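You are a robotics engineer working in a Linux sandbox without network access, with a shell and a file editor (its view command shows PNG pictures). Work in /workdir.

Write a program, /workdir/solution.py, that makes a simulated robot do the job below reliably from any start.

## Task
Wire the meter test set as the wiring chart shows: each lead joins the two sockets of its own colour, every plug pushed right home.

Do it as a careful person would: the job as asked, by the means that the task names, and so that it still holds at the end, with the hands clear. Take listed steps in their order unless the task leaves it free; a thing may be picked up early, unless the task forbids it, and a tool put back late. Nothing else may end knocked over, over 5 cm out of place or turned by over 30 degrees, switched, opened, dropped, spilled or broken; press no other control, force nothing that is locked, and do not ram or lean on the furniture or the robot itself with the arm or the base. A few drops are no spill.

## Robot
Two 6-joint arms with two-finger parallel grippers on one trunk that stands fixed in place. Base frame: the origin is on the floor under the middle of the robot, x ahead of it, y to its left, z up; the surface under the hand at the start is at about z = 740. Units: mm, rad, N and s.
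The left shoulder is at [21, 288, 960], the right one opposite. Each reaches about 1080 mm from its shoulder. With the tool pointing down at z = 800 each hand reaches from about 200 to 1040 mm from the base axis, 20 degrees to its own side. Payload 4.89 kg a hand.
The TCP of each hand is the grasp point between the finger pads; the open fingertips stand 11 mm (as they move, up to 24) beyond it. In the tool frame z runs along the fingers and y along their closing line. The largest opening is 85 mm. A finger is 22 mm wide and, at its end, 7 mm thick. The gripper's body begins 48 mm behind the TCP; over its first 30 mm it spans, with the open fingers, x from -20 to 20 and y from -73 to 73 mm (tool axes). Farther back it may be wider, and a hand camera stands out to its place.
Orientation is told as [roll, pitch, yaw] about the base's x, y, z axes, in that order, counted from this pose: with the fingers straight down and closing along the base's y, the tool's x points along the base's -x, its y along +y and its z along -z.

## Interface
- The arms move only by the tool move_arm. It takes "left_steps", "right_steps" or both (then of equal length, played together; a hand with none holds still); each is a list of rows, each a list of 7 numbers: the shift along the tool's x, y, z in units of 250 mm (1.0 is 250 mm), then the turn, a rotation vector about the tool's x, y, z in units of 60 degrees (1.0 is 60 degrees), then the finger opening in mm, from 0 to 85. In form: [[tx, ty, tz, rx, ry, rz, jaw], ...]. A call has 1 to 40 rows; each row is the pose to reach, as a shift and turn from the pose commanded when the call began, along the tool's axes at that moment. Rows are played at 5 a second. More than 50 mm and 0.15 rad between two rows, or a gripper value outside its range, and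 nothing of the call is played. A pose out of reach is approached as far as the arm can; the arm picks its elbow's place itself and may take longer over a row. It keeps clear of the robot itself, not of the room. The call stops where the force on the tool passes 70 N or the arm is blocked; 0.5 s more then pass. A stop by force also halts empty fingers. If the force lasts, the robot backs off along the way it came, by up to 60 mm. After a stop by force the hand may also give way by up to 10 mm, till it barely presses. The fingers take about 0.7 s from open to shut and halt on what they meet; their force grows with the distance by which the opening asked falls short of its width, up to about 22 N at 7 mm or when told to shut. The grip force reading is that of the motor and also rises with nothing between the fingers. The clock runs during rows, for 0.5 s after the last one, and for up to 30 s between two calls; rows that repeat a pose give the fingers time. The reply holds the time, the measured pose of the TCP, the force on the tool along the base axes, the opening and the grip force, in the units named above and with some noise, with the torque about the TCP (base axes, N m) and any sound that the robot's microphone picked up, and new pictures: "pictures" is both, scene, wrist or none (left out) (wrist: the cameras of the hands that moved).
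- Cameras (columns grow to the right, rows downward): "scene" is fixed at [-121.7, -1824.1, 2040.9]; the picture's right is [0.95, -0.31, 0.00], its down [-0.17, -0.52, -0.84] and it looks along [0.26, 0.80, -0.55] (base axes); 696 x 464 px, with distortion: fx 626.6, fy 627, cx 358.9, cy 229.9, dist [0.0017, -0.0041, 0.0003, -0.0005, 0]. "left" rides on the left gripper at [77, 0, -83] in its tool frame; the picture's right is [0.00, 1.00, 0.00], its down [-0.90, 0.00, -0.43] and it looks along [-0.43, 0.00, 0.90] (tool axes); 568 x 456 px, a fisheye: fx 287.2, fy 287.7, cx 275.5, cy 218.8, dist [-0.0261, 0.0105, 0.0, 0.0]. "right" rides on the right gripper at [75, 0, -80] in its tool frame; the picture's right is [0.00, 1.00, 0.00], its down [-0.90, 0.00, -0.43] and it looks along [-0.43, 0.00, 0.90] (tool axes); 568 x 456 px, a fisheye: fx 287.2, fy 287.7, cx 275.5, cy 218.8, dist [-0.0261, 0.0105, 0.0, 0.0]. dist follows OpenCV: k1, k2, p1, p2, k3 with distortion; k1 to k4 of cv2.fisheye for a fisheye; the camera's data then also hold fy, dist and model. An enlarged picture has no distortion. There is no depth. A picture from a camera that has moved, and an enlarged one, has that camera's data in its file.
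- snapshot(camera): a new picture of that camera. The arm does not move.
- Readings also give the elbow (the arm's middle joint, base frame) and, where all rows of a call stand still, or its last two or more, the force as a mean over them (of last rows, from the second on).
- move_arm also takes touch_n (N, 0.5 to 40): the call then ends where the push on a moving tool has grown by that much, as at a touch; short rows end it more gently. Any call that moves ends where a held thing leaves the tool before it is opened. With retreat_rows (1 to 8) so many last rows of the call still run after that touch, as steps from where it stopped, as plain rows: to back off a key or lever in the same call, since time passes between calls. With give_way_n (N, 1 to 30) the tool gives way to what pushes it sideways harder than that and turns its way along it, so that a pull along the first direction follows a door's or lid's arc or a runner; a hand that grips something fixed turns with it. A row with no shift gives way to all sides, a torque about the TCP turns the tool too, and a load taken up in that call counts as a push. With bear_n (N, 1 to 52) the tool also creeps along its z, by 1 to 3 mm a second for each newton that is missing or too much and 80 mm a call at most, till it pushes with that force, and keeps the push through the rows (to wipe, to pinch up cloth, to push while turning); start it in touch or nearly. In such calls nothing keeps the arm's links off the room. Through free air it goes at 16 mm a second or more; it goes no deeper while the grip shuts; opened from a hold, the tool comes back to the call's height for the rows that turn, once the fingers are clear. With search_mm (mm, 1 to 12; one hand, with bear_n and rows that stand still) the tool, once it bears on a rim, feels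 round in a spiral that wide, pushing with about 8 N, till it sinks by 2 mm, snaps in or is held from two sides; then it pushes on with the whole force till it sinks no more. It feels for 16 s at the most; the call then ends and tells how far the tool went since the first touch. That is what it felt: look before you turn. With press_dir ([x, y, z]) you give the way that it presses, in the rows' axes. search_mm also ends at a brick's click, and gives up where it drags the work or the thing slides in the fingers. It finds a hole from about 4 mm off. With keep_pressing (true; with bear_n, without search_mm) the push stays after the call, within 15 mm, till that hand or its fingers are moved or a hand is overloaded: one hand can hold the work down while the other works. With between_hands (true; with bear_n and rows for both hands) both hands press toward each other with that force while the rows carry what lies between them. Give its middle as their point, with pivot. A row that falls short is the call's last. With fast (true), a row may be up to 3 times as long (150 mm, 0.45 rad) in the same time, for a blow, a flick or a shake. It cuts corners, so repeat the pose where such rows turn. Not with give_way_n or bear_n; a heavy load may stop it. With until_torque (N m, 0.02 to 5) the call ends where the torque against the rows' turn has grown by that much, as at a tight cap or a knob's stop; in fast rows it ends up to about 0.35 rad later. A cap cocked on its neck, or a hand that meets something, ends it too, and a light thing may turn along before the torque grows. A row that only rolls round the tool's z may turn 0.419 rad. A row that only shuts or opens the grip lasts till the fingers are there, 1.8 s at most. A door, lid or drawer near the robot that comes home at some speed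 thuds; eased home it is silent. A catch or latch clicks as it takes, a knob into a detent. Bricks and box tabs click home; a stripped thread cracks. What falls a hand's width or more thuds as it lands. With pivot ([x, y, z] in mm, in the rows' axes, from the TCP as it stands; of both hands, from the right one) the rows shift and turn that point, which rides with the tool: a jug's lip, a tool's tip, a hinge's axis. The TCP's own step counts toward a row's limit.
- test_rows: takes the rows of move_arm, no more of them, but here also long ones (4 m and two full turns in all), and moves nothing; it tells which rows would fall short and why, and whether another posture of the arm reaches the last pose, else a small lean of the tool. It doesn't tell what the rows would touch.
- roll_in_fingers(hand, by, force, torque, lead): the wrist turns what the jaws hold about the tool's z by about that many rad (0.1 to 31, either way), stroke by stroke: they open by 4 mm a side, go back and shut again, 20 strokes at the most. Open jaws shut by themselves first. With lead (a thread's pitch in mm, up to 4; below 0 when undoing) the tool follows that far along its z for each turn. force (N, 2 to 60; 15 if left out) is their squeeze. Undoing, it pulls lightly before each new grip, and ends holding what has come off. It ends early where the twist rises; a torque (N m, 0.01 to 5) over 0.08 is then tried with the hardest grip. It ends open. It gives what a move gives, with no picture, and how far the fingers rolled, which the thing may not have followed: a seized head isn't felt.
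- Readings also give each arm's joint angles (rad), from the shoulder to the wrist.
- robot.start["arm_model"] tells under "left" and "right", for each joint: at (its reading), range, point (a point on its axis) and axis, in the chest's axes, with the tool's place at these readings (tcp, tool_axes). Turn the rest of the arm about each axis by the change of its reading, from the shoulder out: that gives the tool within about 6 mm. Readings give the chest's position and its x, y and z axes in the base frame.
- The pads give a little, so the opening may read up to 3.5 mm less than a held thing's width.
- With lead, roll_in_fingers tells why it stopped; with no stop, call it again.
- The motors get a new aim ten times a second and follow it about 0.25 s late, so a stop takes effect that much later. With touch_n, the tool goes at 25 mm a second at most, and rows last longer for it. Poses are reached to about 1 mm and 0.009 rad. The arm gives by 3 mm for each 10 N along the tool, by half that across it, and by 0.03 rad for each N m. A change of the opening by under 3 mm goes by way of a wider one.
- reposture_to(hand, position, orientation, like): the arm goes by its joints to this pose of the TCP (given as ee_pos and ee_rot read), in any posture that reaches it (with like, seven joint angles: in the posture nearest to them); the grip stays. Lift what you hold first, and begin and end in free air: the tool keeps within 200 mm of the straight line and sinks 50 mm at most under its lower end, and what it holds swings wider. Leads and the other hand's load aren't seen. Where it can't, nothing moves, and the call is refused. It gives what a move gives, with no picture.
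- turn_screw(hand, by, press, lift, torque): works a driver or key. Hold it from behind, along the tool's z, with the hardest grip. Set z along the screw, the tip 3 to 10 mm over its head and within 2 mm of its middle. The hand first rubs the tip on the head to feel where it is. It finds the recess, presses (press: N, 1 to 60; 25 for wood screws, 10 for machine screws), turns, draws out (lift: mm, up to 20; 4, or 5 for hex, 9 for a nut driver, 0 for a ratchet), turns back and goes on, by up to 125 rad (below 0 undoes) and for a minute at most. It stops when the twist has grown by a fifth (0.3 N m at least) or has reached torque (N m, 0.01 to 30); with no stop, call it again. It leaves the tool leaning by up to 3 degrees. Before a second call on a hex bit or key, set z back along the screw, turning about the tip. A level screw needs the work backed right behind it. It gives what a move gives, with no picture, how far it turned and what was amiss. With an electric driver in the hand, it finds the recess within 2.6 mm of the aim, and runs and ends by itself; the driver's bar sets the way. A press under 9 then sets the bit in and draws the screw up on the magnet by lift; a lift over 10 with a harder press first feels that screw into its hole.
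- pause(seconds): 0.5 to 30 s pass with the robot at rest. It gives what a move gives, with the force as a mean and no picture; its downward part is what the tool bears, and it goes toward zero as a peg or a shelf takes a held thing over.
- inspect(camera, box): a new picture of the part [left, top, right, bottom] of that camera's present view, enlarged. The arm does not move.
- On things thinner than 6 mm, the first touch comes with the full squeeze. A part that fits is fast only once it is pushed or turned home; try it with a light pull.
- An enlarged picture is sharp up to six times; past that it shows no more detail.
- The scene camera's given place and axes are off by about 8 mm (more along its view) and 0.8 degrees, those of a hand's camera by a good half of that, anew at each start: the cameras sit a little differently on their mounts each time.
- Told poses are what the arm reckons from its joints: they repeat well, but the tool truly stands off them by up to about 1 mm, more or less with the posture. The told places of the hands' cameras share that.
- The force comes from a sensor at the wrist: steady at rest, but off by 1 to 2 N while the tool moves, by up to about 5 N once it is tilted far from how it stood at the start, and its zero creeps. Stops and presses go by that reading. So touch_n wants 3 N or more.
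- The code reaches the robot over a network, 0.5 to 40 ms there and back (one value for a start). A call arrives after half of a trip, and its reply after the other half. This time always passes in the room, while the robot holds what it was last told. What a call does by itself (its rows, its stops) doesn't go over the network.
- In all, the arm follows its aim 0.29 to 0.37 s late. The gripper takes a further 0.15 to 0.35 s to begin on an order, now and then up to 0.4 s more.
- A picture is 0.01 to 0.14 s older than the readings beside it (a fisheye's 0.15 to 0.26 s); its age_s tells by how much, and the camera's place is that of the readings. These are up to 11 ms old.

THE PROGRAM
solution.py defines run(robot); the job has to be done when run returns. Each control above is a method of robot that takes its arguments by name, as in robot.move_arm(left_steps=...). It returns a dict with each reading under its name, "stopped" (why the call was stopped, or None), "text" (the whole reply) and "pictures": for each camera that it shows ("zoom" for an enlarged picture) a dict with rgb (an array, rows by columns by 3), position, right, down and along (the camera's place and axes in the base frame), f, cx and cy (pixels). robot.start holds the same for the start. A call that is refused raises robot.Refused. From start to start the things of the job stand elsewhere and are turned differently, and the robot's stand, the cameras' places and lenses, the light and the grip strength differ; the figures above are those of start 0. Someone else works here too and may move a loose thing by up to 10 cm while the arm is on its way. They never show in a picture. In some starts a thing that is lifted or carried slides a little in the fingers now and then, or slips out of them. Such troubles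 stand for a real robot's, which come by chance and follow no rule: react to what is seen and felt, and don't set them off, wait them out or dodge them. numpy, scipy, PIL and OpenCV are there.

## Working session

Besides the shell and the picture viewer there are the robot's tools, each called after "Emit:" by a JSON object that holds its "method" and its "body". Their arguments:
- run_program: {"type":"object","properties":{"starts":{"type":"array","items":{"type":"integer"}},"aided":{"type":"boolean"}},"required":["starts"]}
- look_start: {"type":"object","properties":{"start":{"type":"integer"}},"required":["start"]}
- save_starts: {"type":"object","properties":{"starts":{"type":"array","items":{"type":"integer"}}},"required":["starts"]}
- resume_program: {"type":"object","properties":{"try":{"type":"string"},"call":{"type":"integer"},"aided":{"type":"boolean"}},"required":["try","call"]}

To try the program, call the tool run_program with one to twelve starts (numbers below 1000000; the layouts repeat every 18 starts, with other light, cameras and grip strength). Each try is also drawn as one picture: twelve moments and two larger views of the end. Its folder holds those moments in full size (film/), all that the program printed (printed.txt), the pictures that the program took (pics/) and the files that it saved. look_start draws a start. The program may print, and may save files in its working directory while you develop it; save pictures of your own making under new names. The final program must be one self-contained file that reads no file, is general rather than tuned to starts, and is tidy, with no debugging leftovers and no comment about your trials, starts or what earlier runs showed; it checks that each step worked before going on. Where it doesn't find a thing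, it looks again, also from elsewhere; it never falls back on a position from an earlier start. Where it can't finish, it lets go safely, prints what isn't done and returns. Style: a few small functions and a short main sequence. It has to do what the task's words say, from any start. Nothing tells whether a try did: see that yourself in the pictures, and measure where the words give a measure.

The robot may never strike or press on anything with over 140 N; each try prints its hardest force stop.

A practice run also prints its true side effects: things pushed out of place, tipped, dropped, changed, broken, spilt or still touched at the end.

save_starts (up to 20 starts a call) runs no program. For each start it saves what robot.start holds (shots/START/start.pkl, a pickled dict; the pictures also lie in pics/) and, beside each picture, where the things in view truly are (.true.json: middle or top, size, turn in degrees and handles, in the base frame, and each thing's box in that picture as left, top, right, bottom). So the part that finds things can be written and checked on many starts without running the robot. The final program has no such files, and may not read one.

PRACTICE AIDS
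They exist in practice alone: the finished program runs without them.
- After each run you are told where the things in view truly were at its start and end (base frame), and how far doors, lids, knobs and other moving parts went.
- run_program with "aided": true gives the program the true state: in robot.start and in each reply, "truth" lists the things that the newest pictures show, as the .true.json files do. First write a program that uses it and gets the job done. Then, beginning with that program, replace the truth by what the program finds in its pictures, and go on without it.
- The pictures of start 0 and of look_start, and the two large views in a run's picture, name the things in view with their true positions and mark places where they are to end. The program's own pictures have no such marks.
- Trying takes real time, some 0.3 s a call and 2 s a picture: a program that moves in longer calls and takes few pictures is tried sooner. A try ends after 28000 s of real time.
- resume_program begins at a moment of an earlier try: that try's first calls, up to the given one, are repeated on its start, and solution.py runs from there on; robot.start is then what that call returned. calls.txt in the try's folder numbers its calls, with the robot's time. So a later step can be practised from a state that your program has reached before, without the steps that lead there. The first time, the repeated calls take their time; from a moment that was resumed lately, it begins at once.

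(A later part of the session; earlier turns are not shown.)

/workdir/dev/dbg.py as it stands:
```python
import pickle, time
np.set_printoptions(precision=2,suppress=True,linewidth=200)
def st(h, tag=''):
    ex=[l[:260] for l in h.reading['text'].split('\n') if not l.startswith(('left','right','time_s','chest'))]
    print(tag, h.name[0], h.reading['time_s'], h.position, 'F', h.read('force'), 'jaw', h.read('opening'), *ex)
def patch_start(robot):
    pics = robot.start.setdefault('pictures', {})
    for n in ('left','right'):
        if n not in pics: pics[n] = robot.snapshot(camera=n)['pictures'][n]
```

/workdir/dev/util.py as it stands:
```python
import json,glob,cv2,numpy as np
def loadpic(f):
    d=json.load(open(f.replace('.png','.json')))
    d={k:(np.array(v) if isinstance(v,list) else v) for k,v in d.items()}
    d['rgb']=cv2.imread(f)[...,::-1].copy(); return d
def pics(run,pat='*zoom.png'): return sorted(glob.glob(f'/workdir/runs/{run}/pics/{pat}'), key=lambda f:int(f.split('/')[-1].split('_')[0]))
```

```bash
cd /workdir; cat v2/f_job.py; cat v2/dbg.py
```

```text
# ---- The job

class Job:
    """Both hands, of which one works while the other is parked, and what is known of the sockets."""

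    def __init__(self, robot):
        self.hands = [Hand(robot, "left"), Hand(robot, "right")]
        self.hand = self.hands[1]
        self.gaps = {}
        self.bench = None
        self.last_y = None
        self.failures = 0
        self.random = np.random.default_rng(0)

    def use(self, hand):
        if hand is not self.hand:
            self.hand.park()
        self.hand = hand
        return hand

    def hands_for(self, *places):
        """The hands in the order in which they suit work at these places."""
        return sorted(self.hands, key=lambda hand: max(map(hand.span, places)) - 120 * (hand is self.hand))

    def locate(self, socket):
        """The socket's place and the yaw of the way into it."""
        panel = self.hand.panels[socket.instrument]
        return socket_places(socket.instrument, panel)[CHART[socket.instrument].index(socket.colour)], panel[3]

    def filled(self, colour):
        """The places of the sockets of this colour that have their plug."""
        return [self.locate(socket)[0] for socket in self.gaps if socket.colour == colour]

    def front(self):
        return min(socket_places(name, panel)[:, 0].min() for name, panel in self.hand.panels.items())

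    def instruments(self, but=None):
        return [Box(p[:3] + heading(p[3]) * 60 + UP * 8, p[3], np.array([60, socket_offsets(name)[0] + 22, 52]))
                for name, p in self.hand.panels.items() if name != but]

    def obstacles(self):
        plugs = [Box(place - heading(yaw) * 22, yaw, np.array([22, 7, 7])) for place, yaw in map(self.locate, self.gaps)]
        return self.instruments() + plugs

    def is_home(self, socket):
        return self.gaps.get(socket, np.inf) < 1.0

    # Finding the instruments

    def find_panels(self):
        """The panels' rough poses, looked for from several places if need be."""
        hand, found = self.use(self.hands[0]), {}
        for x, y in ((470, 100), (470, -60), (580, 220), (380, 100), (580, -20)):
            hand.travel(posed(np.array([x, y, 1000.0]), 0, 0.6), hold=1)
            view = hand.look()
            for name, offset in (("meter", 0), ("source", 235), ("load", -215)):
                if "meter" in found:
                    around = found["meter"][:3] + leftward(found["meter"][3]) * offset
                    score, panel = match_panel(view, name, around, 150, 150)
                else:
                    score, panel = match_panel(view, name, np.array([x + 250, y - 60, SOCKET_Z]), 220, 240)
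                log(name, "%.2f" % score, end=" ")  #D
                if score > 0.78:
                    found.setdefault(name, panel)
            if len(found) == len(CHART):
                return found
        return None

    def calibrate(self, hand, panels):
        """Views the panels from several sides, to learn their poses and how the camera really sits."""
        near, middle, far = list(CHART)[::hand.side]
        sightings = []
        for name, reach, turn, lean in ((near, 200, -0.6, 0.55), (near, 260, 0, 0.05), (near, 200, 0.6, 0.55),
                                        (middle, 280, 0.4, 0.6), (middle, 230, 0, 0.1), (middle, 200, -0.5, 0.5),
                                        (far, 330, 0, 0.5)):
            self.use(hand).travel(hand.facing(panels[name][:3], reach, panels[name][3] + turn, lean), hold=2)
            view = hand.look(panel_corners(name, panels[name]))
            if pixels := sight_sockets(view, name, panels[name]):
                sightings.append((view.picture, name, pixels))
        if len(sightings) < 5:
            return False
        hand.mount, hand.panels, misfit = adjust(sightings, hand.mount, panels)
        log(hand.name, [len(s[2]) for s in sightings], hand.mount[:3], "%.2f" % misfit, *hand.panels.values())  #D
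        return misfit < 0.4

    def find_instruments(self):
        for _ in range(3):
            panels = self.find_panels()
            if panels and all(self.calibrate(hand, panels) for hand in self.hands):
                return
        raise NotDone("the instruments' panels can't be made out")

    def check_panel(self, socket):
        """Looks at the panel round the socket and takes over its pose; returns the view, or None if it has gone."""
        hand, (place, yaw) = self.hand, self.locate(socket)
        view = hand.look(place + (CUBE * [26, 80, 10] - AHEAD * 22) @ level_axes(yaw).T)
        panel = measure_panel(view, socket, hand.panels[socket.instrument])
        log("panel %.2f" % LOG[-1], None if panel is None else (panel - hand.panels[socket.instrument])[[0, 1, 3]] * [1, 1, 57], end=" ")  #D
        if panel is None:
            return None
        hand.panels[socket.instrument] = panel
        return view

    # Finding the plugs

    def map_bench(self, middle, half_x, half_y, step):
        grid = plane_grid(np.r_[middle[:2], BENCH_Z + PLUG_RADIUS], AHEAD, LEFT, half_x, half_y, step)
        view = self.hand.look(grid[[0, -1, len(grid) // 2, len(grid) // 2], [grid.shape[1] // 2] * 2 + [0, -1]])
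        return BenchMap(view, grid, hidden_cells(view, self.hand, grid, self.obstacles()))

    def survey(self, colour):
        """Looks over the bench, part by part, till a loose plug of this colour shows; the best first."""
        x, y = self.hand.panels["meter"][:2] - [170, 0]
        first = y if self.last_y is None else self.last_y
        others = [y + offset + 50 * np.sin(2 * self.failures) for offset in (0, 330, -350)]
        best = (-1, None, [])
        for part in [first] + sorted((y for y in others if abs(y - first) > 90), key=lambda y: abs(y - first)):
            middle = np.array([x, part, 1060.0])
            hand = self.use(self.hand if self.hand.span(middle) < 760 else self.hands_for(middle)[0])
            hand.travel(posed(middle + AHEAD * 30), hold=1)
            bench = self.map_bench(middle, 185, 210, 1.0)
            plugs = bench.match(PLUG_ZONES, colour, np.radians(np.arange(0, 360, 10)), 0.45)
            merit = plugs[0].score if plugs else min(0.4, bench.masks[colour].mean())
            log("S", hand.name[0], int(part), [("%.2f" % p.score, *map(int, p.place[:2]), int(np.degrees(p.yaw))) for p in plugs[:3]], end=" ")  #D
            if merit > best[0]:
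                best = (merit, bench, plugs)
            if merit > 0.72 + 0.06 * self.failures:
                break
        _, self.bench, plugs = best
        self.last_y = self.bench.grid[0, :, 1].mean()
        return [plug for plug in plugs[:3] if plug.score > plugs[0].score - 0.2]

    def look_closely(self, find, zones, colour):
        """Hovers over a find; returns the same thing more exactly (or None) and the map that shows it."""
        self.hand.travel(posed(np.r_[(find.place + heading(find.yaw) * 50)[:2], CLEAR_Z], find.yaw), hold=2)
        bench = self.map_bench(find.place, 62, 62, 0.5)
        finds = bench.match(zones, colour, find.yaw + np.radians(np.arange(-20, 21, 2.5)), 0.45)
        return max(finds, key=lambda f: f.score - distance(f.place, find.place) / 80, default=None), bench

    # Moving things on the bench

    def pinch_pose(self, hand, place, yaw):
        return posed(np.r_[place[:2], BENCH_Z + PLUG_RADIUS - 1], yaw, LEAN, point=hand.pinch)

    def can_pinch(self, hand, place, yaw):
        pose = self.pinch_pose(hand, place, yaw)
        return hand.reaches(pose) and clearance(pose, 20, self.obstacles()) > 3

    def pinch(self, place, yaw, opening):
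        """Shuts the fingers on what lies there; tells whether they got down to the bench for it."""
        hand = self.hand
        pose, hand.jaw = self.pinch_pose(hand, place, yaw), float(opening)
        down = hand.move(np.r_[pose[:2], CLEAR_Z - 15, pose[3:]], shifted(pose, UP * 24)) and hand.lower(pose)
        if down:
            hand.grip(0)
        return down

    def bare_spot(self, socket, plug_place):
        """Where to take the pinched part of a lead: on bare bench before the socket, so far that its plug follows."""
        hand, grid = self.hand, self.bench.grid
        tail = distance(hand.position, plug_place)
        excesses = [grid[..., 0] - (self.front() - 180), tail + 80 - distance(grid, plug_place),
                    hand.span(grid) - (MAX_SPAN - 20)]
        excesses += [distance(grid, place) - (CABLE_LENGTH - 20 - max(tail, 60)) for place in self.filled(socket.colour)]
        cost = distance(grid, self.locate(socket)[0] - AHEAD * 230) + 10 * np.maximum(excesses, 0).sum(0)
        cost += 2500 * self.bench.mean(self.bench.masks["clutter"], 75)
        return grid[np.unravel_index(cost.argmin(), cost.shape)]

    def set_down(self, spot, height):
        """Takes what the hand holds toward the spot, as far as it follows freely, and lets go of it on the bench."""
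        hand = self.hand
        here = hand.pose
        pose = self.pinch_pose(hand, spot, here[3])
        if not hand.reaches(pose):
            pose[3] -= np.sign(hand.twist(pose)) * 0.5
        log("set down", pose[:2], end=" ")  #D
        level = max(here[2], pose[2] + height)
        hand.move(np.r_[here[:2], level, here[3:]], np.r_[pose[:2], level, pose[3:]], step=5, touch_n=5 + self.failures / 2)
        below = self.pinch_pose(hand, hand.position + hand.axes @ hand.pinch, hand.pose[3])
        log("at", below[:2], hand.read("force"), end=" ")  #D
        if clearance(below, 20, self.obstacles()) > 0:
            hand.move(shifted(below, UP * 5), step=5, touch_n=5)
        hand.grip(20)

    def drag_clear(self, socket, plug):
        """Pinches the lead's cable where it lies free, near the plug if that shows, and draws it into the open."""
        def rank(spot):
            misfit = tail_misfit(plug, spot) if plug else -sum(distance(spot.place, p) for p in self.filled(socket.colour))
            return misfit - 80 * spot.score + 12 * self.failures * self.random.random()

        spots = self.bench.match(CABLE_ZONES, socket.colour, np.radians(np.arange(0, 180, 10)), 0.6)
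        spots.sort(key=rank)
        ways = [(hand, spot._replace(yaw=yaw)) for spot in spots for hand in self.hands_for(spot.place)
                for yaw in (spot.yaw, spot.yaw - np.pi) if self.can_pinch(hand, spot.place, yaw)]
        log("no cable spot", len(spots)) if not ways else 0  #D
        for hand, spot in ways[:1]:
            self.use(hand)
            found, _ = self.look_closely(spot, CABLE_ZONES, socket.colour)
            log("DRAG", hand.name[0], spot.place[:2], found and ("%.2f" % found.score, found.place[:2]), end=" ")  #D
            if found and self.can_pinch(hand, found.place, found.yaw) and self.pinch(found.place, found.yaw, 12):
                self.set_down(self.bare_spot(socket, (plug or found).place), 25)

    def pick(self, plug, bench, socket):
        """Takes the plug up by its barrel. At every other attempt, one that is hemmed in is drawn clear instead."""
        hand = self.hand
        places = [plug.place - heading(plug.yaw) * (PINCH_BACK + more) for more in (0, -4, 3)]
        place = max(places, key=lambda place: min(bench.room(place, plug.yaw).min(), 16))
        room = bench.room(place, plug.yaw)
        log("room", room, end=" ")  #D
        left, right = np.clip(room - 8, 7.5, 10.5)
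        if room.min() < 15 and self.failures % 2 == 0:
            self.drag_clear(socket, plug)
        elif self.pinch(place + leftward(plug.yaw) * (left - right) / 2, plug.yaw, left + right):
            hand.move(np.r_[hand.pose[:2], CARRY_Z, hand.pose[3:]], step=20, hold=1)
            if held := hand.see_plug():
                return held
            self.give_back(socket)
        return None

    def give_back(self, socket):
        """Empties the hand, laying whatever it holds on the bench."""
        if self.hand.read("opening") > 1.5:
            self.set_down(self.bare_spot(socket, self.hand.position), 70)
        else:
            self.hand.grip(20)

    # Plugging in

    def plug_pose(self, socket, held, depth):
        """The pose that has the held pin this deep in the socket, rolled away from a neighbouring instrument."""
        (place, yaw), others = self.locate(socket), self.instruments(but=socket.instrument)
        roll = max((0, 0.15, -0.15, 0.3, -0.3, 0.45, -0.45), key=lambda roll: min(6, clearance(
            posed(place + heading(yaw) * (PIN_TIP - BARREL_END), yaw, held.lean, roll, held.tip), 20, others)))
        return posed(place + heading(yaw) * depth, yaw, held.lean, roll, held.tip)

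    def square_hold(self, hand):
        return Held(hand.pinch + tool_axes(0, LEAN)[0] * (PINCH_BACK + PIN_TIP), LEAN)

    def carry(self, socket, held):
        """Brings the plug before its socket, a little too high, so that the camera sees the panel past the fingers."""
        hand, (place, yaw) = self.hand, self.locate(socket)
        here = hand.pose
        before = posed(place - heading(yaw) * 20 + UP * 72, yaw, LEAN + 0.1, point=held.tip)
        away = np.r_[min(here[0], self.front() - 70), here[1:]]
        return hand.move(away, shifted(before, -heading(yaw) * 55 - UP * 10), before,
                         step=20, hold=2, touch_n=14 + self.failures)

    def insert(self, socket):
        """Sets the pin into the socket, feeling for the hole, and pushes; tells whether it went in."""
        hand, held = self.hand, self.square_hold(self.hand)
        way = heading(self.locate(socket)[1])
        for search in (3, 5, 7):
            if not hand.move(self.plug_pose(socket, held, -12), step=5, hold=2, touch_n=12):
                log("BLOCKED", hand.read("force"))  #D
            if (held := hand.see_plug()) is None:
                return False
            mouth = self.plug_pose(socket, held, -1)
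            if not hand.move(self.plug_pose(socket, held, -6), mouth, step=5, touch_n=12):
                log("BLOCKED2", hand.read("force"))  #D
                continue
            snapped = hand.push(way, 12, search_mm=search)
            log("search", (hand.position - mouth[:3]) @ level_axes(self.locate(socket)[1]), snapped, "roll %.2f" % mouth[5], end=" ")  #D
            if snapped or (hand.position - mouth[:3]) @ way > 6:
                self.seat(socket, 15)
                return True
        hand.move(self.plug_pose(socket, held, -12), step=5)
        return False

    def seat(self, socket, force):
        """Pushes the plug that is in the socket as far as it goes, lets go, and looks at it."""
        if self.hand.holds_plug:
            self.hand.push(heading(self.locate(socket)[1]), force)
        self.hand.grip(20)
        self.inspect(socket)

    def view_socket(self, socket, turn):
        """A view of the socket from above; if its panel is no longer there, the instruments are sought anew."""
        for _ in range(2):
            place, yaw = self.locate(socket)
            over = posed(place - heading(yaw) * 25 + UP * 90, yaw + turn, LEAN)
            self.use(self.hand if self.hand.reaches(over) else self.hands_for(place)[0]).travel(over, hold=2)
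            if view := self.check_panel(socket):
                return view
            self.find_instruments()
        raise NotDone(f"the {socket.instrument}'s panel can't be made out")

    def inspect(self, socket):
        """Notes how far the plug in the socket stands out, looking from more sides if none shows."""
        self.gaps.pop(socket, None)
        for turn in (0, 0.4, -0.4):
            gap = seat_gap(self.view_socket(socket, turn), *self.locate(socket))
            log("gap %.2f" % LOG[-1], gap and round(gap, 1))  #D
            if gap is not None:
                self.gaps[socket] = gap
                return

    def press_home(self, socket):
        """Takes a fresh grip on a plug that stands out of its socket and pushes again, harder each time."""
        for force, slack in ((15, 0.3), (18, 0.7), (22, 1.0)):
            if self.gaps.get(socket, 0) < slack:
                return
            log("PRESS", force, end=" ")  #D
            hand = self.hand
            pose = self.plug_pose(socket, self.square_hold(hand), PIN_TIP - BARREL_END - self.gaps[socket])
            hand.move(shifted(pose, tool_axes(*pose[3:])[:, 2] * -28))
            hand.move(pose, step=5, touch_n=6)
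            hand.grip(0)
            self.seat(socket, force)

    # One lead

    def choose(self, plugs, sockets):
        """Checks the plugs from close by, free ones near the panels first, with a hand that also reaches a socket.

        Returns the first that can be pinched, the map that shows it and its socket. False finds leave the list.
        """
        def rank(plug):
            return self.bench.room(plug.place - heading(plug.yaw) * PINCH_BACK, plug.yaw).min() < 15, -plug.place[0]

        for plug in sorted(plugs, key=rank):
            nearest = sorted(sockets, key=lambda socket: distance(self.locate(socket)[0], plug.place))
            ways = [(socket, hand) for socket in nearest for hand in self.hands_for(plug.place, self.locate(socket)[0])
                    if self.can_pinch(hand, plug.place, plug.yaw) and hand.reaches(posed(*self.locate(socket)))]
            for socket, hand in ways[:1]:
                self.use(hand)
                found, bench = self.look_closely(plug, PLUG_ZONES, socket.colour)
                log("| H", hand.name[0], found and ("%.2f" % found.score, found.place[:2] - plug.place[:2], int(np.degrees(found.yaw - plug.yaw))), end=" ")  #D
                if found is None:
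                    plugs[:] = [other for other in plugs if other is not plug]
                elif self.can_pinch(hand, found.place, found.yaw):
                    return found, bench, socket
        return None

    def plug_in(self, sockets):
        """One attempt at getting a plug into one of these sockets; returns the socket if it is filled."""
        plugs = self.survey(sockets[0].colour)
        choice = self.choose(plugs, sockets) if self.failures % 4 < 3 else None
        if choice is None:
            self.drag_clear(sockets[0], plugs[0] if plugs else None)
            return None
        plug, bench, socket = choice
        if (held := self.pick(plug, bench, socket)) is None:
            return None
        place, _ = self.locate(socket)
        self.last_y = np.clip(plug.place[1], place[1] - 250, place[1] + 250)
        log("  ->", socket.instrument, end=" ")  #D
        if not (self.carry(socket, held) and self.check_panel(socket) and self.insert(socket)):
            self.give_back(socket)
            self.inspect(socket)
        self.press_home(socket)
        return socket if socket in self.gaps else None

    def wire(self, colour):
        self.failures = 0
        while self.failures < 10 and (sockets := [s for s in SOCKETS if s.colour == colour and s not in self.gaps]):
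            log("\n" + colour.upper(), self.failures, "t%d" % self.hand.reading["time_s"], "c%d" % CALLS[0], end=" ")  #D
            self.failures = 0 if self.plug_in(sockets) else self.failures + 1

    def check_all(self):
        """Looks at every socket, pushes loose plugs home, and tells whether all are."""
        for socket in SOCKETS:
            self.inspect(socket)
            self.press_home(socket)
        return all(map(self.is_home, SOCKETS))


def run(robot):
    job = Job(robot)
    try:
        job.find_instruments()
        for _ in range(3):
            for colour in ORDER:
                job.wire(colour)
            if job.check_all():
                break
    except (NotDone, robot.Refused) as reason:
        print("Stopped:", reason)
    job.hand.park()
    for socket in SOCKETS:
        if not job.is_home(socket):
            print(f"Not done: the {socket.colour} plug is not home in the {socket.instrument}.")
EXTRA = True
import time, pickle, io, traceback
np.set_printoptions(precision=1, suppress=True, linewidth=200)
JOB = []
LOG, CALLS, OUT, EVENTS = [], [0], open("log.txt", "w"), []
def log(*a, end="\n"):
    print(*a, end=end, file=OUT, flush=True)
def note_call(h):
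    t = h.reading["text"]; s = h.reading["stopped"]
    if "heard" in t: log("[%s]" % t.split("heard")[1].split("\n")[0][2:40], end=" ")
    if s and "as much as was asked" in s: log("[T]", end=" ")
    elif s and not any(k in s for k in ("it sank", "touch", "grown")): log("[!%s]" % s[:110], end=" ")
_run = run
def run(robot):
    pics = robot.start.setdefault("pictures", {})
    for n in ("left", "right"):
        if n not in pics: pics[n] = robot.snapshot(camera=n)["pictures"][n]
    class Counted:
        start, Refused = robot.start, robot.Refused
        def __getattr__(self, name):
            def call(**k):
                CALLS[0] += 1
                return getattr(robot, name)(**k)
            return call
    wire = Job.plug_in
    def plug_in(self, sockets):
        JOB[:] = [self]
        pickle.dump(dict(hand=self.hands.index(self.hand), gaps={tuple(k): v for k, v in self.gaps.items()}, last_y=self.last_y,
                         hands=[dict(mount=h.mount, panels=h.panels, pinch=h.pinch) for h in self.hands]), open("state%d.pkl" % CALLS[0], "wb"))
        r = wire(self, sockets)
        if r is None: EVENTS.append(sockets[0].colour)
        return r
    Job.plug_in = plug_in
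    try:
        _run(Counted())
        if EXTRA:
            job = JOB[0]; log("\nEXTRA 0 t0 [!", *job.hands[0].panels.values())
            job.find_instruments()
            for socket in SOCKETS[::5]:
                for turn in (0.4, -0.4):
                    g = seat_gap(job.view_socket(socket, turn), *job.locate(socket)); log("G %.2f" % LOG[-1], g and round(g, 1), round(job.gaps.get(socket, 99), 1))
            job.hand.jaw = 85.0; m = job.hand.panels["meter"]
            job.hand.travel(posed(np.array([m[0] - 150, m[1], 1050.0]), 0, 1.1), hold=2)
            robot.inspect(camera=job.hand.name, box=[150, 90, 400, 330])
            job.hand.park()
    except Exception: log(traceback.format_exc()); print(traceback.format_exc()[-600:])
    print("retries:", " ".join(EVENTS))
```

```bash
cd /workdir; cat v2/e_hand.py; cat v2/d_bench.py
```

```text
# ---- The hands

def hand_shape(opening):
    """Points on the gripper and its camera, in the tool frame."""
    depths = np.arange(-110, FINGER_REACH + 1, 2.0)
    wide = np.interp(depths, [-110, -65, -45, -27, -13, 0, 24], [45, 66, 56, 35, 20, 13, 7])
    wide += np.interp(depths, [-65, -27], [0, opening / 2])
    thick = np.interp(depths, [-90, -75, -20, -12], [38, 20, 20, 11])
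    rim = np.array([(x, y) for x in np.linspace(-1, 1, 5) for y in np.linspace(-1, 1, 9)])
    gripper = [np.c_[rim * [x, y], np.full(len(rim), z)] for x, y, z in zip(thick, wide, depths)]
    camera = np.array(list(product(range(45, 106, 10), range(-25, 26, 10), range(-115, -54, 10))))
    return np.concatenate([*gripper, camera])


def clearance(pose, opening, boxes):
    """About how far the hand stays from the nearest of the boxes; below zero where it cuts into one."""
    points = pose[:3] + hand_shape(opening) @ tool_axes(*pose[3:]).T
    return min((np.abs((points - box.middle) @ level_axes(box.yaw)) - box.half).max(1).min() for box in boxes)


class Hand:
    """One arm with its gripper and camera, and the panels as that camera places them."""

    def __init__(self, robot, name):
        self.robot, self.name, self.reading = robot, name, robot.start
        self.side = 1 if name == "left" else -1
        self.base = np.add(robot.start["chest position"], robot.start["arm_model"][name]["point"][0])
        self.jaw, self.mount, self.panels = 20.0, np.zeros(6), {}
        self.aim, self.aim_axes = self.position, self.axes
        self.pinch = np.array([0.0, 0.0, PINCH_DEPTH])
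        self.lens = dict(robot.start["pictures"][name])
        camera = View(self.lens)
        self.camera_position = (camera.position - self.position) @ self.axes
        self.camera_axes = self.axes.T @ camera.axes

    def read(self, what):
        return np.array(self.reading[f"{self.name}_{what}"], float)

    @property
    def position(self):
        return self.read("ee_pos")

    @property
    def axes(self):
        return Rotation.from_euler("xyz", self.read("ee_rot")).as_matrix() @ TOOL_DOWN

    @property
    def holds_plug(self):
        return 9 < self.read("opening") < 17

    @property
    def pose(self):
        back, roll, yaw = Rotation.from_matrix(self.aim_axes @ TOOL_DOWN).as_euler("yxz")
        return self.unwound(np.r_[self.aim, yaw, -back, roll])

    def span(self, place):
        return distance(place, self.base)

    def bearing(self, place):
        """The direction in which the arm's links lie when the hand is there."""
        x, y = place[:2] - self.base[:2]
        return np.arctan2(y, x) + self.side * np.arcsin(min(1.0, WRIST_OFFSET / self.span(place)))

    def twist(self, pose):
        """How far the last joint is turned from its middle."""
        return (pose[3] - self.bearing(pose) + np.pi) % (2 * np.pi) - np.pi

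    def unwound(self, pose):
        return np.r_[pose[:3], self.bearing(pose) + self.twist(pose), pose[4:]]

    def reaches(self, pose):
        return MIN_SPAN < self.span(pose) < MAX_SPAN and abs(self.twist(pose)) < MAX_TWIST

    def row(self, pose):
        turn = Rotation.from_matrix(self.aim_axes.T @ tool_axes(*pose[3:])).as_rotvec()
        return [*((pose[:3] - self.aim) @ self.aim_axes / 250).tolist(), *(turn * 3 / np.pi).tolist(), self.jaw]

    def play(self, rows, **options):
        self.reading = self.robot.move_arm(**{f"{self.name}_steps": rows}, **options)
        note_call(self)  #D

    def follow(self, position, axes):
        """Keeps track of the commanded pose, from which the next rows count."""
        turn = Rotation.from_matrix(axes.T @ self.axes).as_rotvec()
        self.aim = position + 0.3 * (self.position - position)
        self.aim_axes = axes @ Rotation.from_rotvec(turn * (1 if np.linalg.norm(turn) > 0.03 else 0.3)).as_matrix()

    def move(self, *path, step=45.0, hold=0, **options):
        """Follows the poses and then holds still for some rows; tells whether the hand got there."""
        poses = [self.pose]
        for goal in map(self.unwound, path):
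            change = goal - poses[-1]
            count = int(max(np.linalg.norm(change[:3]) / step, np.linalg.norm(change[3:]) / 0.13)) + 1
            poses += list(np.linspace(poses[-1], goal, count + 1)[1:])
        poses += poses[-1:] * hold
        for first in range(1, len(poses), 40):
            part = poses[first:first + 40]
            self.play([self.row(pose) for pose in part], **options)
            arrived = not self.reading["stopped"] and np.linalg.norm(self.position - part[-1][:3]) < 8
            self.follow(part[-1][:3] if arrived else self.position, tool_axes(*part[-1][3:]))
            if not arrived:
                log("short", self.name, self.position - part[-1][:3]) if not self.reading["stopped"] else 0  #D
                return False
        return True

    def travel(self, *path, hold=0):
        """Moves the empty hand, first drawing it back along its fingers and up over the instruments."""
        here = self.pose
        if here[2] < CLEAR_Z - 25:
            back = shifted(here, self.axes[:, 2] * -25)
            path = (back, np.r_[back[:2], CLEAR_Z - 15, back[3:]], *path)
        return self.move(*path, hold=hold)

    def park(self):
        self.travel(posed(self.base + [320, self.side * 80, 140]))

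    def grip(self, opening):
        self.jaw = float(opening)
        self.play([[0.0] * 6 + [self.jaw]])
        self.follow(self.position, self.aim_axes)

    def lower(self, pose):
        """Sinks till the fingers touch down, and eases off; tells whether that was at about this pose."""
        if self.move(shifted(pose, UP * 14), step=5, touch_n=6):
            self.move(shifted(pose, UP * -3), step=3, touch_n=3)
        self.move(shifted(self.pose, UP * 0.7))
        log("down %.1f open %.0f" % (self.position[2] - pose[2], self.jaw), end=" ")  #D
        return self.position[2] < pose[2] + 4.5

    def push(self, way, force, **search):
        """Pushes the held plug that way with that force; tells whether it was heard to snap in."""
        self.play([[0.0] * 6 + [self.jaw]] * 5, bear_n=force, press_dir=(way @ self.aim_axes).tolist(), **search)
        self.follow(self.position, self.aim_axes)
        return "snap" in self.reading["text"]

    def facing(self, target, reach, yaw, lean):
        """The pose from which the camera has the target in the middle of its picture."""
        return posed(target, yaw, lean, point=self.camera_position + self.camera_axes[:, 2] * reach)

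    def look(self, points=None):
        """The camera's whole picture, or an enlarged one that takes in these points."""
        if points is None:
            return View(self.robot.snapshot(camera=self.name)["pictures"][self.name], self.mount)
        right, down, along = (self.axes @ self.camera_axes).T
        lens = dict(self.lens, position=self.position + self.axes @ self.camera_position,
                    right=right, down=down, along=along)
        pixels = View(lens, self.mount).project(points)
        size = np.array(lens["rgb"].shape[1::-1])
        low = np.clip(pixels.min(0), 0, size - 40)
        high = np.clip(pixels.max(0), low + 40, size)
        box = [int(v) for v in (*low, *high)]
        return View(self.robot.inspect(camera=self.name, box=box)["pictures"]["zoom"], self.mount)

    def see_plug(self):
        """Where the pin's tip is in the tool frame and the lean that levels the plug; None if none is well held."""
        if not self.holds_plug:
            log("no plug, jaw", self.read("opening"))  #D
            return None
        to_tool = tool_axes(0, LEAN).T
        middle, axes = self.position + self.axes @ (self.pinch + to_tool[:, 0] * PINCH_BACK), self.axes @ to_tool
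        view = self.look(middle + (CUBE * [41, 8, 4]) @ axes.T)
        score, shift, (pitch, yaw) = fit_outline(view, plug_outline(), middle, axes, [3.5, 0.8, 2.5, 0.09, 0.01])
        log("held %.2f" % score, shift, "p%.0f jaw %.1f" % (np.degrees(pitch), self.read("opening")), self.read("force"))  #D
        if score < 0.45 or abs(pitch) > 0.25 or abs(shift[0]) > 11:
            return None
        along = Rotation.from_euler("yz", [pitch, yaw]).apply(AHEAD)
        tip = self.pinch + to_tool @ (AHEAD * PINCH_BACK + shift + along * PIN_TIP)
        self.pinch[1] += shift[1]
        return Held(tip, LEAN + pitch)


# ---- Seeing the leads on the bench

# Zones (shade, weight, back, front, inner, outer) to either side of a plug's or a cable's axis.
PLUG_ZONES = [("own", 0.55, -15, 15, 2.5, 5.2), ("own", 0.15, -15, 15, 0, 2.5), ("own", 0.2, -35, -17, 0, 1.8),
              ("own", -0.4, -15, 15, 7, 10), ("own", -0.15, -30, -19, 5, 9), ("own", -0.25, 19, 28, 3, 7),
              ("own", -0.25, 24, 44, 0, 2.2), ("bench", 0.1, -15, 15, 7.5, 11), ("bench", -0.4, -15, 15, 0, 5),
              ("bench", -0.15, 20, 30, 0, 1.2)]
CABLE_ZONES = [("own", 1.0, -12, 12, 0, 1.3), ("clutter", -2.0, -13, 13, 3.5, 15)]


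def zone_kernel(zones, yaw, step):
    x, y = np.mgrid[-45:45 + step / 2:step, -45:45 + step / 2:step]
    along, across = x * np.cos(yaw) + y * np.sin(yaw), np.abs(y * np.cos(yaw) - x * np.sin(yaw))
    kernel = np.zeros(x.shape, np.float32)
    for _, weight, back, front, inner, outer in zones:
        depth = np.minimum.reduce([along - back, front - along, across - (inner or -step), outer - across])
        inside = np.clip(depth / step + 0.5, 0, 1)
        kernel += weight * inside / inside.sum()
    return kernel


class BenchMap:
    """A level grid at the height of a lying plug, with a mask for each shade that the view shows on it."""

    def __init__(self, view, grid, hidden):
        self.grid, self.step = grid, grid[1, 0, 0] - grid[0, 0, 0]
        log_rgb = view.sample(grid)
        seen = ~np.isnan(log_rgb[..., 0]) & ~hidden
        rgb, blueness = np.exp(np.nan_to_num(log_rgb, nan=3.0)) - 19.5, log_rgb[..., 2] - log_rgb[..., 0]
        if seen.any():
            typical = np.percentile(blueness[seen], 70, method="nearest")
            rgb *= BENCH_RGB / np.median(rgb[seen & (np.abs(blueness - typical) < 0.06)], axis=0)
        hue, saturation, light = cv2.split(cv2.cvtColor(rgb, cv2.COLOR_RGB2HSV))
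        hue[hue > 320] -= 360

        def within(ranges):
            tests = [(low <= v) & (v <= high) for v, (low, high) in zip((hue, saturation, light), ranges)]
            return np.float32(seen & np.all(tests, axis=0))

        bench = within(SHADES["bench"])
        light = light * self.mean(bench, 50) / (self.mean(bench * light, 50) + 1e-3)
        top = np.zeros_like(bench)
        if (bare := cv2.findNonZero(np.uint8(self.mean(bench, 9) > 0.99))) is not None:
            cv2.fillConvexPoly(top, cv2.convexHull(bare), 1)
        self.masks = {shade: within(ranges) * top for shade, ranges in SHADES.items()}
        self.masks["clutter"] = 1 - self.masks["bench"]

    def mean(self, image, width):
        return cv2.blur(image, (int(width / self.step) | 1,) * 2)

    def match(self, zones, colour, yaws, least):
        """The places and directions that show these zones, the best first."""
        scores = np.zeros((len(yaws), *self.grid.shape[:2]), np.float32)
        for (k, yaw), shade in product(enumerate(yaws), {zone[0] for zone in zones}):
            kernel = zone_kernel([zone for zone in zones if zone[0] == shade], yaw, self.step)
            mask = self.masks[colour if shade == "own" else shade]
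            scores[k] += cv2.filter2D(mask, -1, kernel, borderType=cv2.BORDER_CONSTANT)
        best, finds = scores.max(0), []
        while best.max() > least:
            i, j = np.unravel_index(best.argmax(), best.shape)
            finds.append(Find(float(best[i, j]), self.grid[i, j], yaws[scores[:, i, j].argmax()]))
            offsets = np.abs((self.grid - self.grid[i, j]) @ level_axes(finds[-1].yaw))
            best[(offsets[..., 0] < 30) & (offsets[..., 1] < 10)] = 0
        return finds

    def room(self, place, yaw):
        """How far the bench is bare to the left and right of a plug's axis, over a finger's width."""
        across = np.arange(PLUG_RADIUS + 1.5, 20, 0.5)
        along = place + np.arange(-11.0, 12.5, 0.5)[:, None, None] * heading(yaw)
        widths = []
        for side in (1, -1):
            cells = (along + side * across[:, None] * leftward(yaw) - self.grid[0, 0]) / self.step
            bare = cv2.remap(self.masks["bench"], np.float32(cells[..., 1::-1]), None, cv2.INTER_LINEAR)
            widths.append(across[np.argmax(np.r_[bare.mean(0)[:-1] < 0.9, True])])
        return np.array(widths)


def tail_misfit(plug, spot):
    """How badly a spot of cable fits the evenly bent stretch just behind this plug."""
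    x, y, _ = plug.place + heading(plug.yaw) * BOOT_END - spot.place
    bend = np.arctan2(y, x) - plug.yaw
    return abs(np.hypot(x, y) - 30) + 100 * (1 - np.cos(bend)) + 150 * abs(np.sin(plug.yaw + 2 * bend - spot.yaw))


def hidden_cells(view, hand, grid, boxes):
    """Where the fingers or the boxes stand between the camera and the grid."""
    sight = (grid - view.position) @ hand.axes
    edge = np.array([14.0, 0.0, FINGER_REACH]) - (view.position - hand.position) @ hand.axes
    hidden = np.uint8(sight[..., 0] * edge[2] < sight[..., 2] * edge[0])
    for box in boxes:
        rays = box.middle + (CUBE * (box.half + 2)) @ level_axes(box.yaw).T - view.position
        shadow = view.position + rays * (grid[0, 0, 2] - view.position[2]) / rays[:, 2:]
        cells = (shadow - grid[0, 0])[:, 1::-1] / (grid[1, 0, 0] - grid[0, 0, 0])
        cv2.fillConvexPoly(hidden, cv2.convexHull(np.int32(cells)), 1)
    return hidden > 0
```

```bash
cd /workdir; ls; ls runs 2>/dev/null | tail -30; cat dev/sm.py; cat dev/lg.sh; cat dev/top.py; cat dev/surv.py
```

```text
__pycache__
dev
pics
runs
shots
solution.py
start0
v
v2
004_start7
005_start0
005_start5
006_start0
007_start0
008_start0
008_start13
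008_start14
008_start5
009_start14
010_start0
010_start13
010_start14
010_start5
011_start1
011_start2
011_start3
011_start4
011_start6
011_start7
011_start8
011_start9
012_start10
012_start11
012_start12
012_start15
012_start16
012_start17
012_start4
012_start9
"""summary of runs: only the odd lines"""
import sys,re,glob
for run in sorted(sum((glob.glob(f'/workdir/runs/{a}*') if '_' not in a else [f'/workdir/runs/{a}'] for a in sys.argv[1:]),[]),key=lambda r:(r.split('/')[-1][:3],int(r.split('start')[-1]))):
    t=open(run+'/log.txt').read().replace('array','').replace("'",'')
    t=re.sub(r'\[stopped in row \d+ \(\w+ hand\): the force on the tool changed by as much[^]]*\]','[T]',t)
    parts=re.split(r'\n(?=[A-Z]{3,} \d+ t\d+)',t)
    head=parts[0]
    mis=re.findall(r'\] (\d\.\d\d) \[',head)
    gaps=re.findall(r'gap (\S+) (\S+)',t)
    pan=[float(x) for x in re.findall(r'panel (\d\.\d\d)',t)]
    held=[float(x) for x in re.findall(r'held (\d\.\d\d)',t)]
    print('==',run.split('/')[-1],'misfit',mis,'n',len(parts)-1,'minpanel',min(pan or [0]),'minheld',min(held or [0]),'mingapscore',min([g[0] for g in gaps] or [0]),'snaps',t.count('[snap]'))
    print('   last gaps',' '.join(g[1] for g in gaps[-16:]))
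    if len(mis)!=2 or '!' in head: print('  ',re.sub(r'\s+',' ',head)[:700])
    for p in parts[1:]:
        p=re.sub(r'\s+',' ',p)
        k=p.find('gap '); first=p if k<0 else p[:k+14]; rest='' if k<0 else p[k+14:]
        odd=re.search(r'DRAG|None|no plug|BLOCKED|\[!|short|no cable|thud|pop|Trace|set down',p) or not re.match(r'\w+ 0',p) or p.count('search')!=1
        rest=re.sub(r'panel \S+ \[[^]]*\] gap \S+ (\S+)',r'g\1',rest)
        if odd:
            q=re.sub(r'held (\S+) \[([^]]*)\] (p\S+) jaw \S+ \[[^]]*\]',r'held \1 [\2] \3',first)
            q=re.sub(r', \(\[[^]]*\]\), -?\d+\)',')',q)
            print('  ',(q+rest)[:900])
        elif 'PRESS' in p: print('  ',p[:22],'..',first[-14:],rest[:300])
#!/bin/bash
# compact log
sed -E 's/\[stopped in row [0-9]+ \((left|right) hand\): the force on the tool changed by as much as was asked[^]]*\]/[T]/g; s/array//g; s/  +/ /g' /workdir/runs/$1/log.txt | tr -d "'" | awk 'BEGIN{RS="";} {gsub(/\n/," "); print}'
"""top-down rectified views of survey pictures: top.py RUN cx cy half cols n1 n2 ..."""
import sys,pickle,glob; sys.path.insert(0,'/workdir/dev')
from util import *
exec(open('/workdir/v2/a_base.py').read())
run=sys.argv[1]; cx,cy,half,cols=map(int,sys.argv[2:6]); ims=[]
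st=pickle.load(open(sorted(glob.glob(f'/workdir/runs/{run}/state*.pkl'))[0],'rb'))
fs={int(f.split('/')[-1].split('_')[0]):f for f in pics(run)}
for n in map(int,sys.argv[6:]):
    n=min(k for k in fs if k>=n); p=loadpic(fs[n]); best=None
    cam=json.load(open(fs[n].replace('.png','.json')))
    side=0 if cam.get('camera',cam.get('of','left'))=='left' else 1
    v=View(p,st['hands'][side]['mount'])
    g=plane_grid(np.array([cx,cy,746.]),-AHEAD,-LEFT,half,half,half/240)
    im=np.uint8(np.clip(np.nan_to_num(np.exp(v.sample(g))-20),0,255))[...,::-1].copy()
    for x in range(0,1000,50):
        r=int((cx+half-x)/(half/240)); cv2.putText(im,str(x),(0,r+4),0,0.35,(255,255,255),1)
    for y in range(-600,600,50):
        c=int((cy+half-y)/(half/240)); cv2.putText(im,str(y),(c-10,478),0,0.35,(255,255,255),1)
    cv2.putText(im,str(n),(30,20),0,0.7,(0,255,255),2); ims.append(im)
while len(ims)%cols: ims.append(ims[0]*0)
cv2.imwrite('/workdir/v/m.png',np.vstack([np.hstack(ims[i:i+cols]) for i in range(0,len(ims),cols)]))
"""lists survey pictures (camera high up): number, camera y"""
import sys; sys.path.insert(0,'/workdir/dev')
from util import *
for f in pics(sys.argv[1]):
    d=json.load(open(f.replace('.png','.json')))
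    if 1100<d['position'][2]<1200: print(f.split('/')[-1].split('_')[0]+':%d'%d['position'][1],end=' ')
print()
```

```bash
cd /workdir; ls runs/012_start16 runs/012_start16/film | head -80; ls runs/; python3 dev/surv.py 012_start16; python3 dev/sm.py 012_start16 | cut -c1-500; ls shots; ls shots/16 shots/16/pics
```

```text
runs/012_start16:
calls.txt
film
film.png
log.txt
pics
printed.txt
solution.py
state115.pkl
state137.pkl
state163.pkl
state180.pkl
state215.pkl
state237.pkl
state252.pkl
state274.pkl
state295.pkl
state301.pkl
state310.pkl
state317.pkl
state32.pkl
state323.pkl
state331.pkl
state337.pkl
state343.pkl
state367.pkl
state389.pkl
state413.pkl
state435.pkl
state462.pkl
state519.pkl
state56.pkl
state605.pkl
state613.pkl
state623.pkl
state630.pkl
state636.pkl
state644.pkl
state650.pkl
state656.pkl
state664.pkl
state670.pkl
state70.pkl
state708.pkl
state710.pkl
state718.pkl
state724.pkl
state730.pkl
state738.pkl
state744.pkl
state750.pkl
state758.pkl
state764.pkl
state92.pkl

runs/012_start16/film:
00_0s.png
01_52s.png
02_96s.png
03_160s.png
04_231s.png
05_365s.png
06_507s.png
07_755s.png
08_935s.png
09_1176s.png
10_1377s.png
11_1661s.png
002_start1
003_start0
004_start1
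004_start10
004_start12
004_start13
004_start2
004_start4
004_start5
004_start7
005_start0
005_start5
006_start0
007_start0
008_start0
008_start13
008_start14
008_start5
009_start14
010_start0
010_start13
010_start14
010_start5
011_start1
011_start2
011_start3
011_start4
011_start6
011_start7
011_start8
011_start9
012_start10
012_start11
012_start12
012_start15
012_start16
012_start17
012_start4
012_start9
042:-65 046:264 073:224 091:222 117:96 120:-65 144:-105 170:-29 172:266 175:-413 199:33 218:33 221:310 224:-369 256:243 280:82 296:83 320:-64 342:-137 344:-429 346:250 348:-137 350:-16 353:-367 356:313 358:-16 360:239 363:-441 365:-16 367:237 369:-442 371:-16 375:314 378:-366 380:-16 382:249 384:-429 386:-16 388:227 390:-452 392:-15 396:265 418:153 441:-30 444:265 466:84 489:3 492:264 495:-415 517:-317 576:-98 578:-370 581:310 664:-110 667:-414 670:266 672:-110 674:-18 677:-368 680:311 682:-18 684:228 688:-452 690:-19 692:249 694:-430 696:-19 699:314 702:-366 704:-19 706:236 708:-443 710:-19 712:236 714:-442 716:-19 719:314 722:-366 725:-19 727:249 729:-430 731:-19 733:226 735:-453 769:-18 771:-18 774:309 777:-370 780:-20 782:225 784:-453 786:-19 788:250 790:-429 792:-18 795:314 798:-366 800:-19 802:236 804:-443 806:-19 808:236 810:-442 812:-19 815:314 818:-366 821:-18 823:249 825:-430 827:-19 829:227 831:-453 
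== 012_start16 misfit ['0.09', '0.07'] n 47 minpanel 0.2 minheld 0.45 mingapscore 0.20 snaps 13
   last gaps -0.1 0.2 -0.4 0.0 0.1 -0.4 0.2 -0.5 -0.2 -0.1 -0.4 -0.5 -0.2 None None None
   BLUE 0 t101 c56 S l 221 [(0.95, 403, 203, 100)] | H l (0.93) room [ 7.5 19.5] DRAG l [419.4 142.5] (0.87, ([419.9, 138.5])) [T] down 0.4 open 12 set down [342.2 28.8] at [341.8 29.1] [ 0.2 -0.8 0.7] 
   BLUE 1 t128 c70 S l 221 [(0.89, 346, 97, 150)] | H r (1.00) room [19.5 19.5] [T] down 0.2 open 21 held 0.74 [-0.2 -0.8 -1.9] p1 -> meter panel 0.79 [-0.3 0.3 0.3] held 0.71 [ 0.8 0.7 -1.2] p1 [snap] search [19.8 0.4 -0. ] True roll 0.00 panel 0.87 [-0.1 0. -0.3] gap 0.73 -0.4 
   BLACK 0 t325 c163 S r 33 [(0.80, 415, -5, 110)] | H l (0.84) room [19.5 9. ] DRAG r [443.4 -84.3] (0.87, ([444.4, -78.3])) [T] down 0.5 open 12 set down [393.6 166.5] at [393.8 166.3] [ 0.5 -1.5 0.7] 
   BLACK 1 t367 c180 S r 33 [(0.76, 387, 228, 100)] S l 309 [(0.73, 383, 242, 100)] S r -370 [] | H l (0.78) room [19.5 7.5] [T] down 1.6 open 18 held 0.72 [-1. -1.2 -3.7] p-0 -> source panel 0.70 [ 0. -0.1 -0.1] held 0.45 [-0. 1.3 -5. ] p-3 search [14.5 -0.2 -2. ] False roll 0.00 panel 0.78 [-0.1 0.1 0. ] gap 0.54 4.6 PRESS 15 [snap] g-0.4 
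   YELLOW 0 t484 c237 S r 82 [(0.92, 408, 129, 150), (0.45, 517, 37, 90)] | H r (0.99) room [ 7.5 19.5] DRAG l [460.1 93.2] (0.82, ([451.6, 96.2])) [T] down 0.2 open 12 set down [ 354.9 -129.6] [T] at [394.5 -38. ] [1.1 0.3 0.2] 
   YELLOW 1 t523 c252 [thud] S l 82 [(0.97, 402, 71, 59)] | H r (0.97) room [19.5 7.5] [T] down 0.3 open 18 held 0.69 [ 0.5 -0.5 -1.3] p1 -> load [T] set down [ 349.2 -127.5] at [ 346.4 -131.1] [-0.6 -0.5 -0.6] panel 0.91 [ 0.3 0.2 -0.2] gap 0.27 None gNone gNone 
   YELLOW 2 t580 c274 S r -65 [(0.95, 354, -137, 350)] | H r (0.96) room [19.5 19.5] [T] down 0.6 open 21 held 0.75 [-1. 0.7 -0.9] p0 -> load [T] set down [ 348.9 -275.4] [T] at [ 444.2 -291. ] [ 2.7 9.3 -1.3] [T] panel 0.82 [-0.3 0. 0.2] gap 0.26 None gNone [thud] [!stopped in row 1 (right hand): the held thing left the tool; the commanded pose is now the measured one] gNone 
   YELLOW 3 t619 c295 S r -136 [(0.59, 528, -74, 110)] S r -429 [] S r 250 [] no cable spot 0 
   YELLOW 4 t630 c301 S r -136 [(0.60, 529, -74, 110)] S r -16 [(0.67, 545, -117, 300), (0.54, 528, -84, 110)] S r -366 [] S l 313 [] no cable spot 1 
   YELLOW 5 t644 c310 S l -16 [(0.69, 547, -118, 300), (0.60, 529, -83, 110)] S l 238 [] S r -441 [] no cable spot 1 
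   YELLOW 6 t655 c317 S r -16 [(0.69, 545, -117, 300), (0.56, 528, -84, 110)] S r 237 [] S r -442 [] no cable spot 1 
   YELLOW 7 t668 c323 S r -16 [(0.68, 546, -118, 300), (0.55, 529, -85, 110)] S l 313 [] S r -366 [] no cable spot 1 
   YELLOW 8 t682 c331 S r -16 [(0.69, 545, -117, 300), (0.54, 528, -83, 110)] S r 249 [] S r -430 [] no cable spot 1 
   YELLOW 9 t693 c337 S r -16 [(0.68, 545, -117, 300), (0.53, 528, -83, 110)] S r 226 [] S r -453 [] no cable spot 1 
   GREY 0 t1012 c462 S r -315 [(0.85, 440, -394, 280)] | H r (0.93) room [19.5 19.5] [T] down -0.5 open 21 held 0.69 [-0.3 0.5 -0.8] p1 -> source panel 0.20 None set down [ 358.5 -106.4] at [ 359.3 -106.7] [-0.6 0.1 0.5] panel 0.24 None meter 0.98 source 0.98 load 0.90 left [4, 4, 4, 7, 7, 7, 3] [-2.4 -0.4 7. ] 0.09 [581.5 -65.2 783.7 -0. ] [594.1 155.2 783.7 0.2] [ 581.5 -280.5 784. -0. ] right [3, 3, 3, 7, 7, 7, 4] [-1.7 3.9 -9.2] 0.09 [582.7 -66.2 782.6 -0. ] [595.4 154.7 782.5 0.2] [ 582.5 -
   GREY 1 t1138 c519 S r -98 [(0.73, 368, -120, 40)] S r -370 [] S l 309 [] | H l (0.85) room [ 8.5 19.5] [T] down 3.1 open 18 held 0.51 [ 8.6 -1.4 -3.2] p13 -> source panel 0.71 [-0.3 0.2 -0. ] held 0.47 [ 8.8 0.6 -5. ] p8 search [20.9 0.2 -2. ] False roll 0.00 panel 0.74 [ 0.2 -0.3 0.1] gap 0.45 4.3 PRESS 15 g4.9 PRESS 18 [snap] g-0.5 g-0.2 g5.7 PRESS 15 g-0.0 g-0.5 g0.9 PRESS 15 g0.0 g0.0 g0.1 g0.1 g-0.5 g-0.0 g0.0 g-0.4 g-0.4 g-0.2 gNone gNone gNone 
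   YELLOW 0 t1267 c605 S l -111 [(0.57, 547, -138, 280), (0.53, 526, -84, 119)] S r -415 [] S l 264 [] no cable spot 0 
   YELLOW 1 t1280 c613 S l -111 [(0.55, 548, -139, 280), (0.54, 527, -86, 119)] S l -19 [(0.77, 522, -73, 110), (0.54, 548, -145, 280), (0.47, 536, -100, 310)] S r -369 [] S l 310 [] no cable spot 0 
   YELLOW 2 t1297 c623 S l -19 [(0.77, 522, -74, 110), (0.53, 548, -145, 280), (0.45, 536, -101, 310)] S l 227 [] S r -452 [] no cable spot 0 
   YELLOW 3 t1308 c630 S r -19 [(0.78, 522, -73, 110), (0.57, 548, -145, 280), (0.47, 536, -100, 310)] S r 249 [] S r -430 [] no cable spot 0 
   YELLOW 4 t1320 c636 S r -19 [(0.78, 522, -74, 110), (0.56, 548, -146, 280)] S l 313 [] S r -366 [] no cable spot 0 
   YELLOW 5 t1334 c644 S r -19 [(0.78, 522, -74, 110), (0.56, 548, -145, 280)] S r 236 [] S r -443 [] no cable spot 0 
   YELLOW 6 t1346 c650 S r -19 [(0.77, 522, -74, 110), (0.56, 548, -145, 280)] S r 236 [] S r -443 [] no cable spot 0 
   YELLOW 7 t1358 c656 S r -19 [(0.76, 523, -75, 110), (0.54, 548, -144, 280)] S l 313 [] S r -366 [] no cable spot 0 
   YELLOW 8 t1372 c664 S r -19 [(0.77, 522, -74, 110), (0.56, 547, -144, 280)] S r 249 [] S r -430 [] no cable spot 0 
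   YELLOW 9 t1384 c670 S r -19 [(0.77, 522, -75, 110), (0.56, 548, -146, 280)] S r 226 [] S r -453 [] no cable spot 0 panel 0.74 [0.6 0.5 0. ] gap 0.68 -0.1 g-0.1 g-0.7 g0.1 g0.0 g0.0 g0.2 g-0.5 g-0.1 g-0.1 g-0.4 g-0.4 g-0.2 gNone gNone gNone 
   YELLOW 0 t1432 c708 S r -19 [(0.78, 522, -75, 110), (0.54, 547, -144, 280)] no cable spot 0 
   YELLOW 1 t1435 c710 S r -19 [(0.78, 522, -74, 110), (0.55, 548, -146, 280)] S l 309 [] S r -370 [] no cable spot 0 
   YELLOW 2 t1448 c718 S r -19 [(0.77, 522, -74, 110), (0.55, 548, -145, 280), (0.46, 536, -101, 310)] S r 226 [] S r -453 [] no cable spot 0 
   YELLOW 3 t1460 c724 S r -19 [(0.77, 522, -75, 110), (0.57, 547, -145, 280)] S r 249 [] S r -430 [] no cable spot 0 
   YELLOW 4 t1473 c730 S r -19 [(0.76, 522, -74, 110), (0.54, 548, -145, 280)] S l 313 [] S r -366 [] no cable spot 0 
   YELLOW 5 t1487 c738 S r -19 [(0.77, 522, -74, 110), (0.55, 548, -146, 280), (0.46, 536, -101, 310)] S r 236 [] S r -443 [] no cable spot 0 
   YELLOW 6 t1500 c744 S r -19 [(0.76, 522, -74, 110), (0.56, 548, -145, 280), (0.46, 537, -101, 310)] S r 237 [] S r -442 [] no cable spot 0 
   YELLOW 7 t1513 c750 S r -19 [(0.77, 522, -74, 110), (0.55, 547, -144, 280)] S l 313 [] S r -366 [] no cable spot 0 
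   YELLOW 8 t1527 c758 S r -19 [(0.76, 523, -76, 110), (0.53, 549, -147, 280)] S r 249 [] S r -430 [] no cable spot 0 
   YELLOW 9 t1539 c764 S r -19 [(0.76, 522, -73, 110), (0.53, 548, -145, 280), (0.48, 537, -100, 310)] S r 226 [] S r -453 [] no cable spot 0 panel 0.74 [ 0.1 -0.1 -0.1] gap 0.66 -0.1 g0.2 g-0.4 g0.0 g0.1 g-0.4 g0.2 g-0.5 g-0.2 g-0.1 g-0.4 g-0.5 g-0.2 gNone gNone gNone 
   EXTRA 0 t0 [! [582.4 -65.2 783.7 -0. ] [594.2 155.3 783.7 0.2] [ 581.5 -280.2 784. -0. ] meter 0.97 source 0.98 load 0.89 left [4, 4, 4, 7, 7, 7, 3] [-1. -0.6 6.9] 0.07 [581.7 -64.1 784. 0. ] [593.9 156.4 784.1 0.2] [ 581.7 -279.1 784.6 -0. ] right [3, 3, 3, 7, 7, 7, 4] [-1.1 3. -8.4] 0.07 [583. -66. 782. -0.] [595.9 155.3 781.7 0.2] [ 582.7 -281. 781.7 -0. ] panel 0.75 [-1.2 -0.4 -0.1] G 0.67 -0.3 -0.1 panel 0.74 [ 0.2 -0.3 -0. ] G 0.68 -0.3 -0.1 panel 0.74 [-0.3 0.3 0.1] G 0.64 -0.1 -0.4 pa
0
1
10
11
12
13
14
15
16
17
2
3
4
5
6
7
8
9
shots/16:
pics
start.pkl

shots/16/pics:
000_left.json
000_left.png
000_left.true.json
000_right.json
000_right.png
000_right.true.json
000_scene.json
000_scene.png
000_scene.true.json
```

```bash
cd /workdir; python3 dev/top.py 012_start16 440 -20 330 3 42 117 170 199 256 280 296 320 350
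```

```text
(no output)
```

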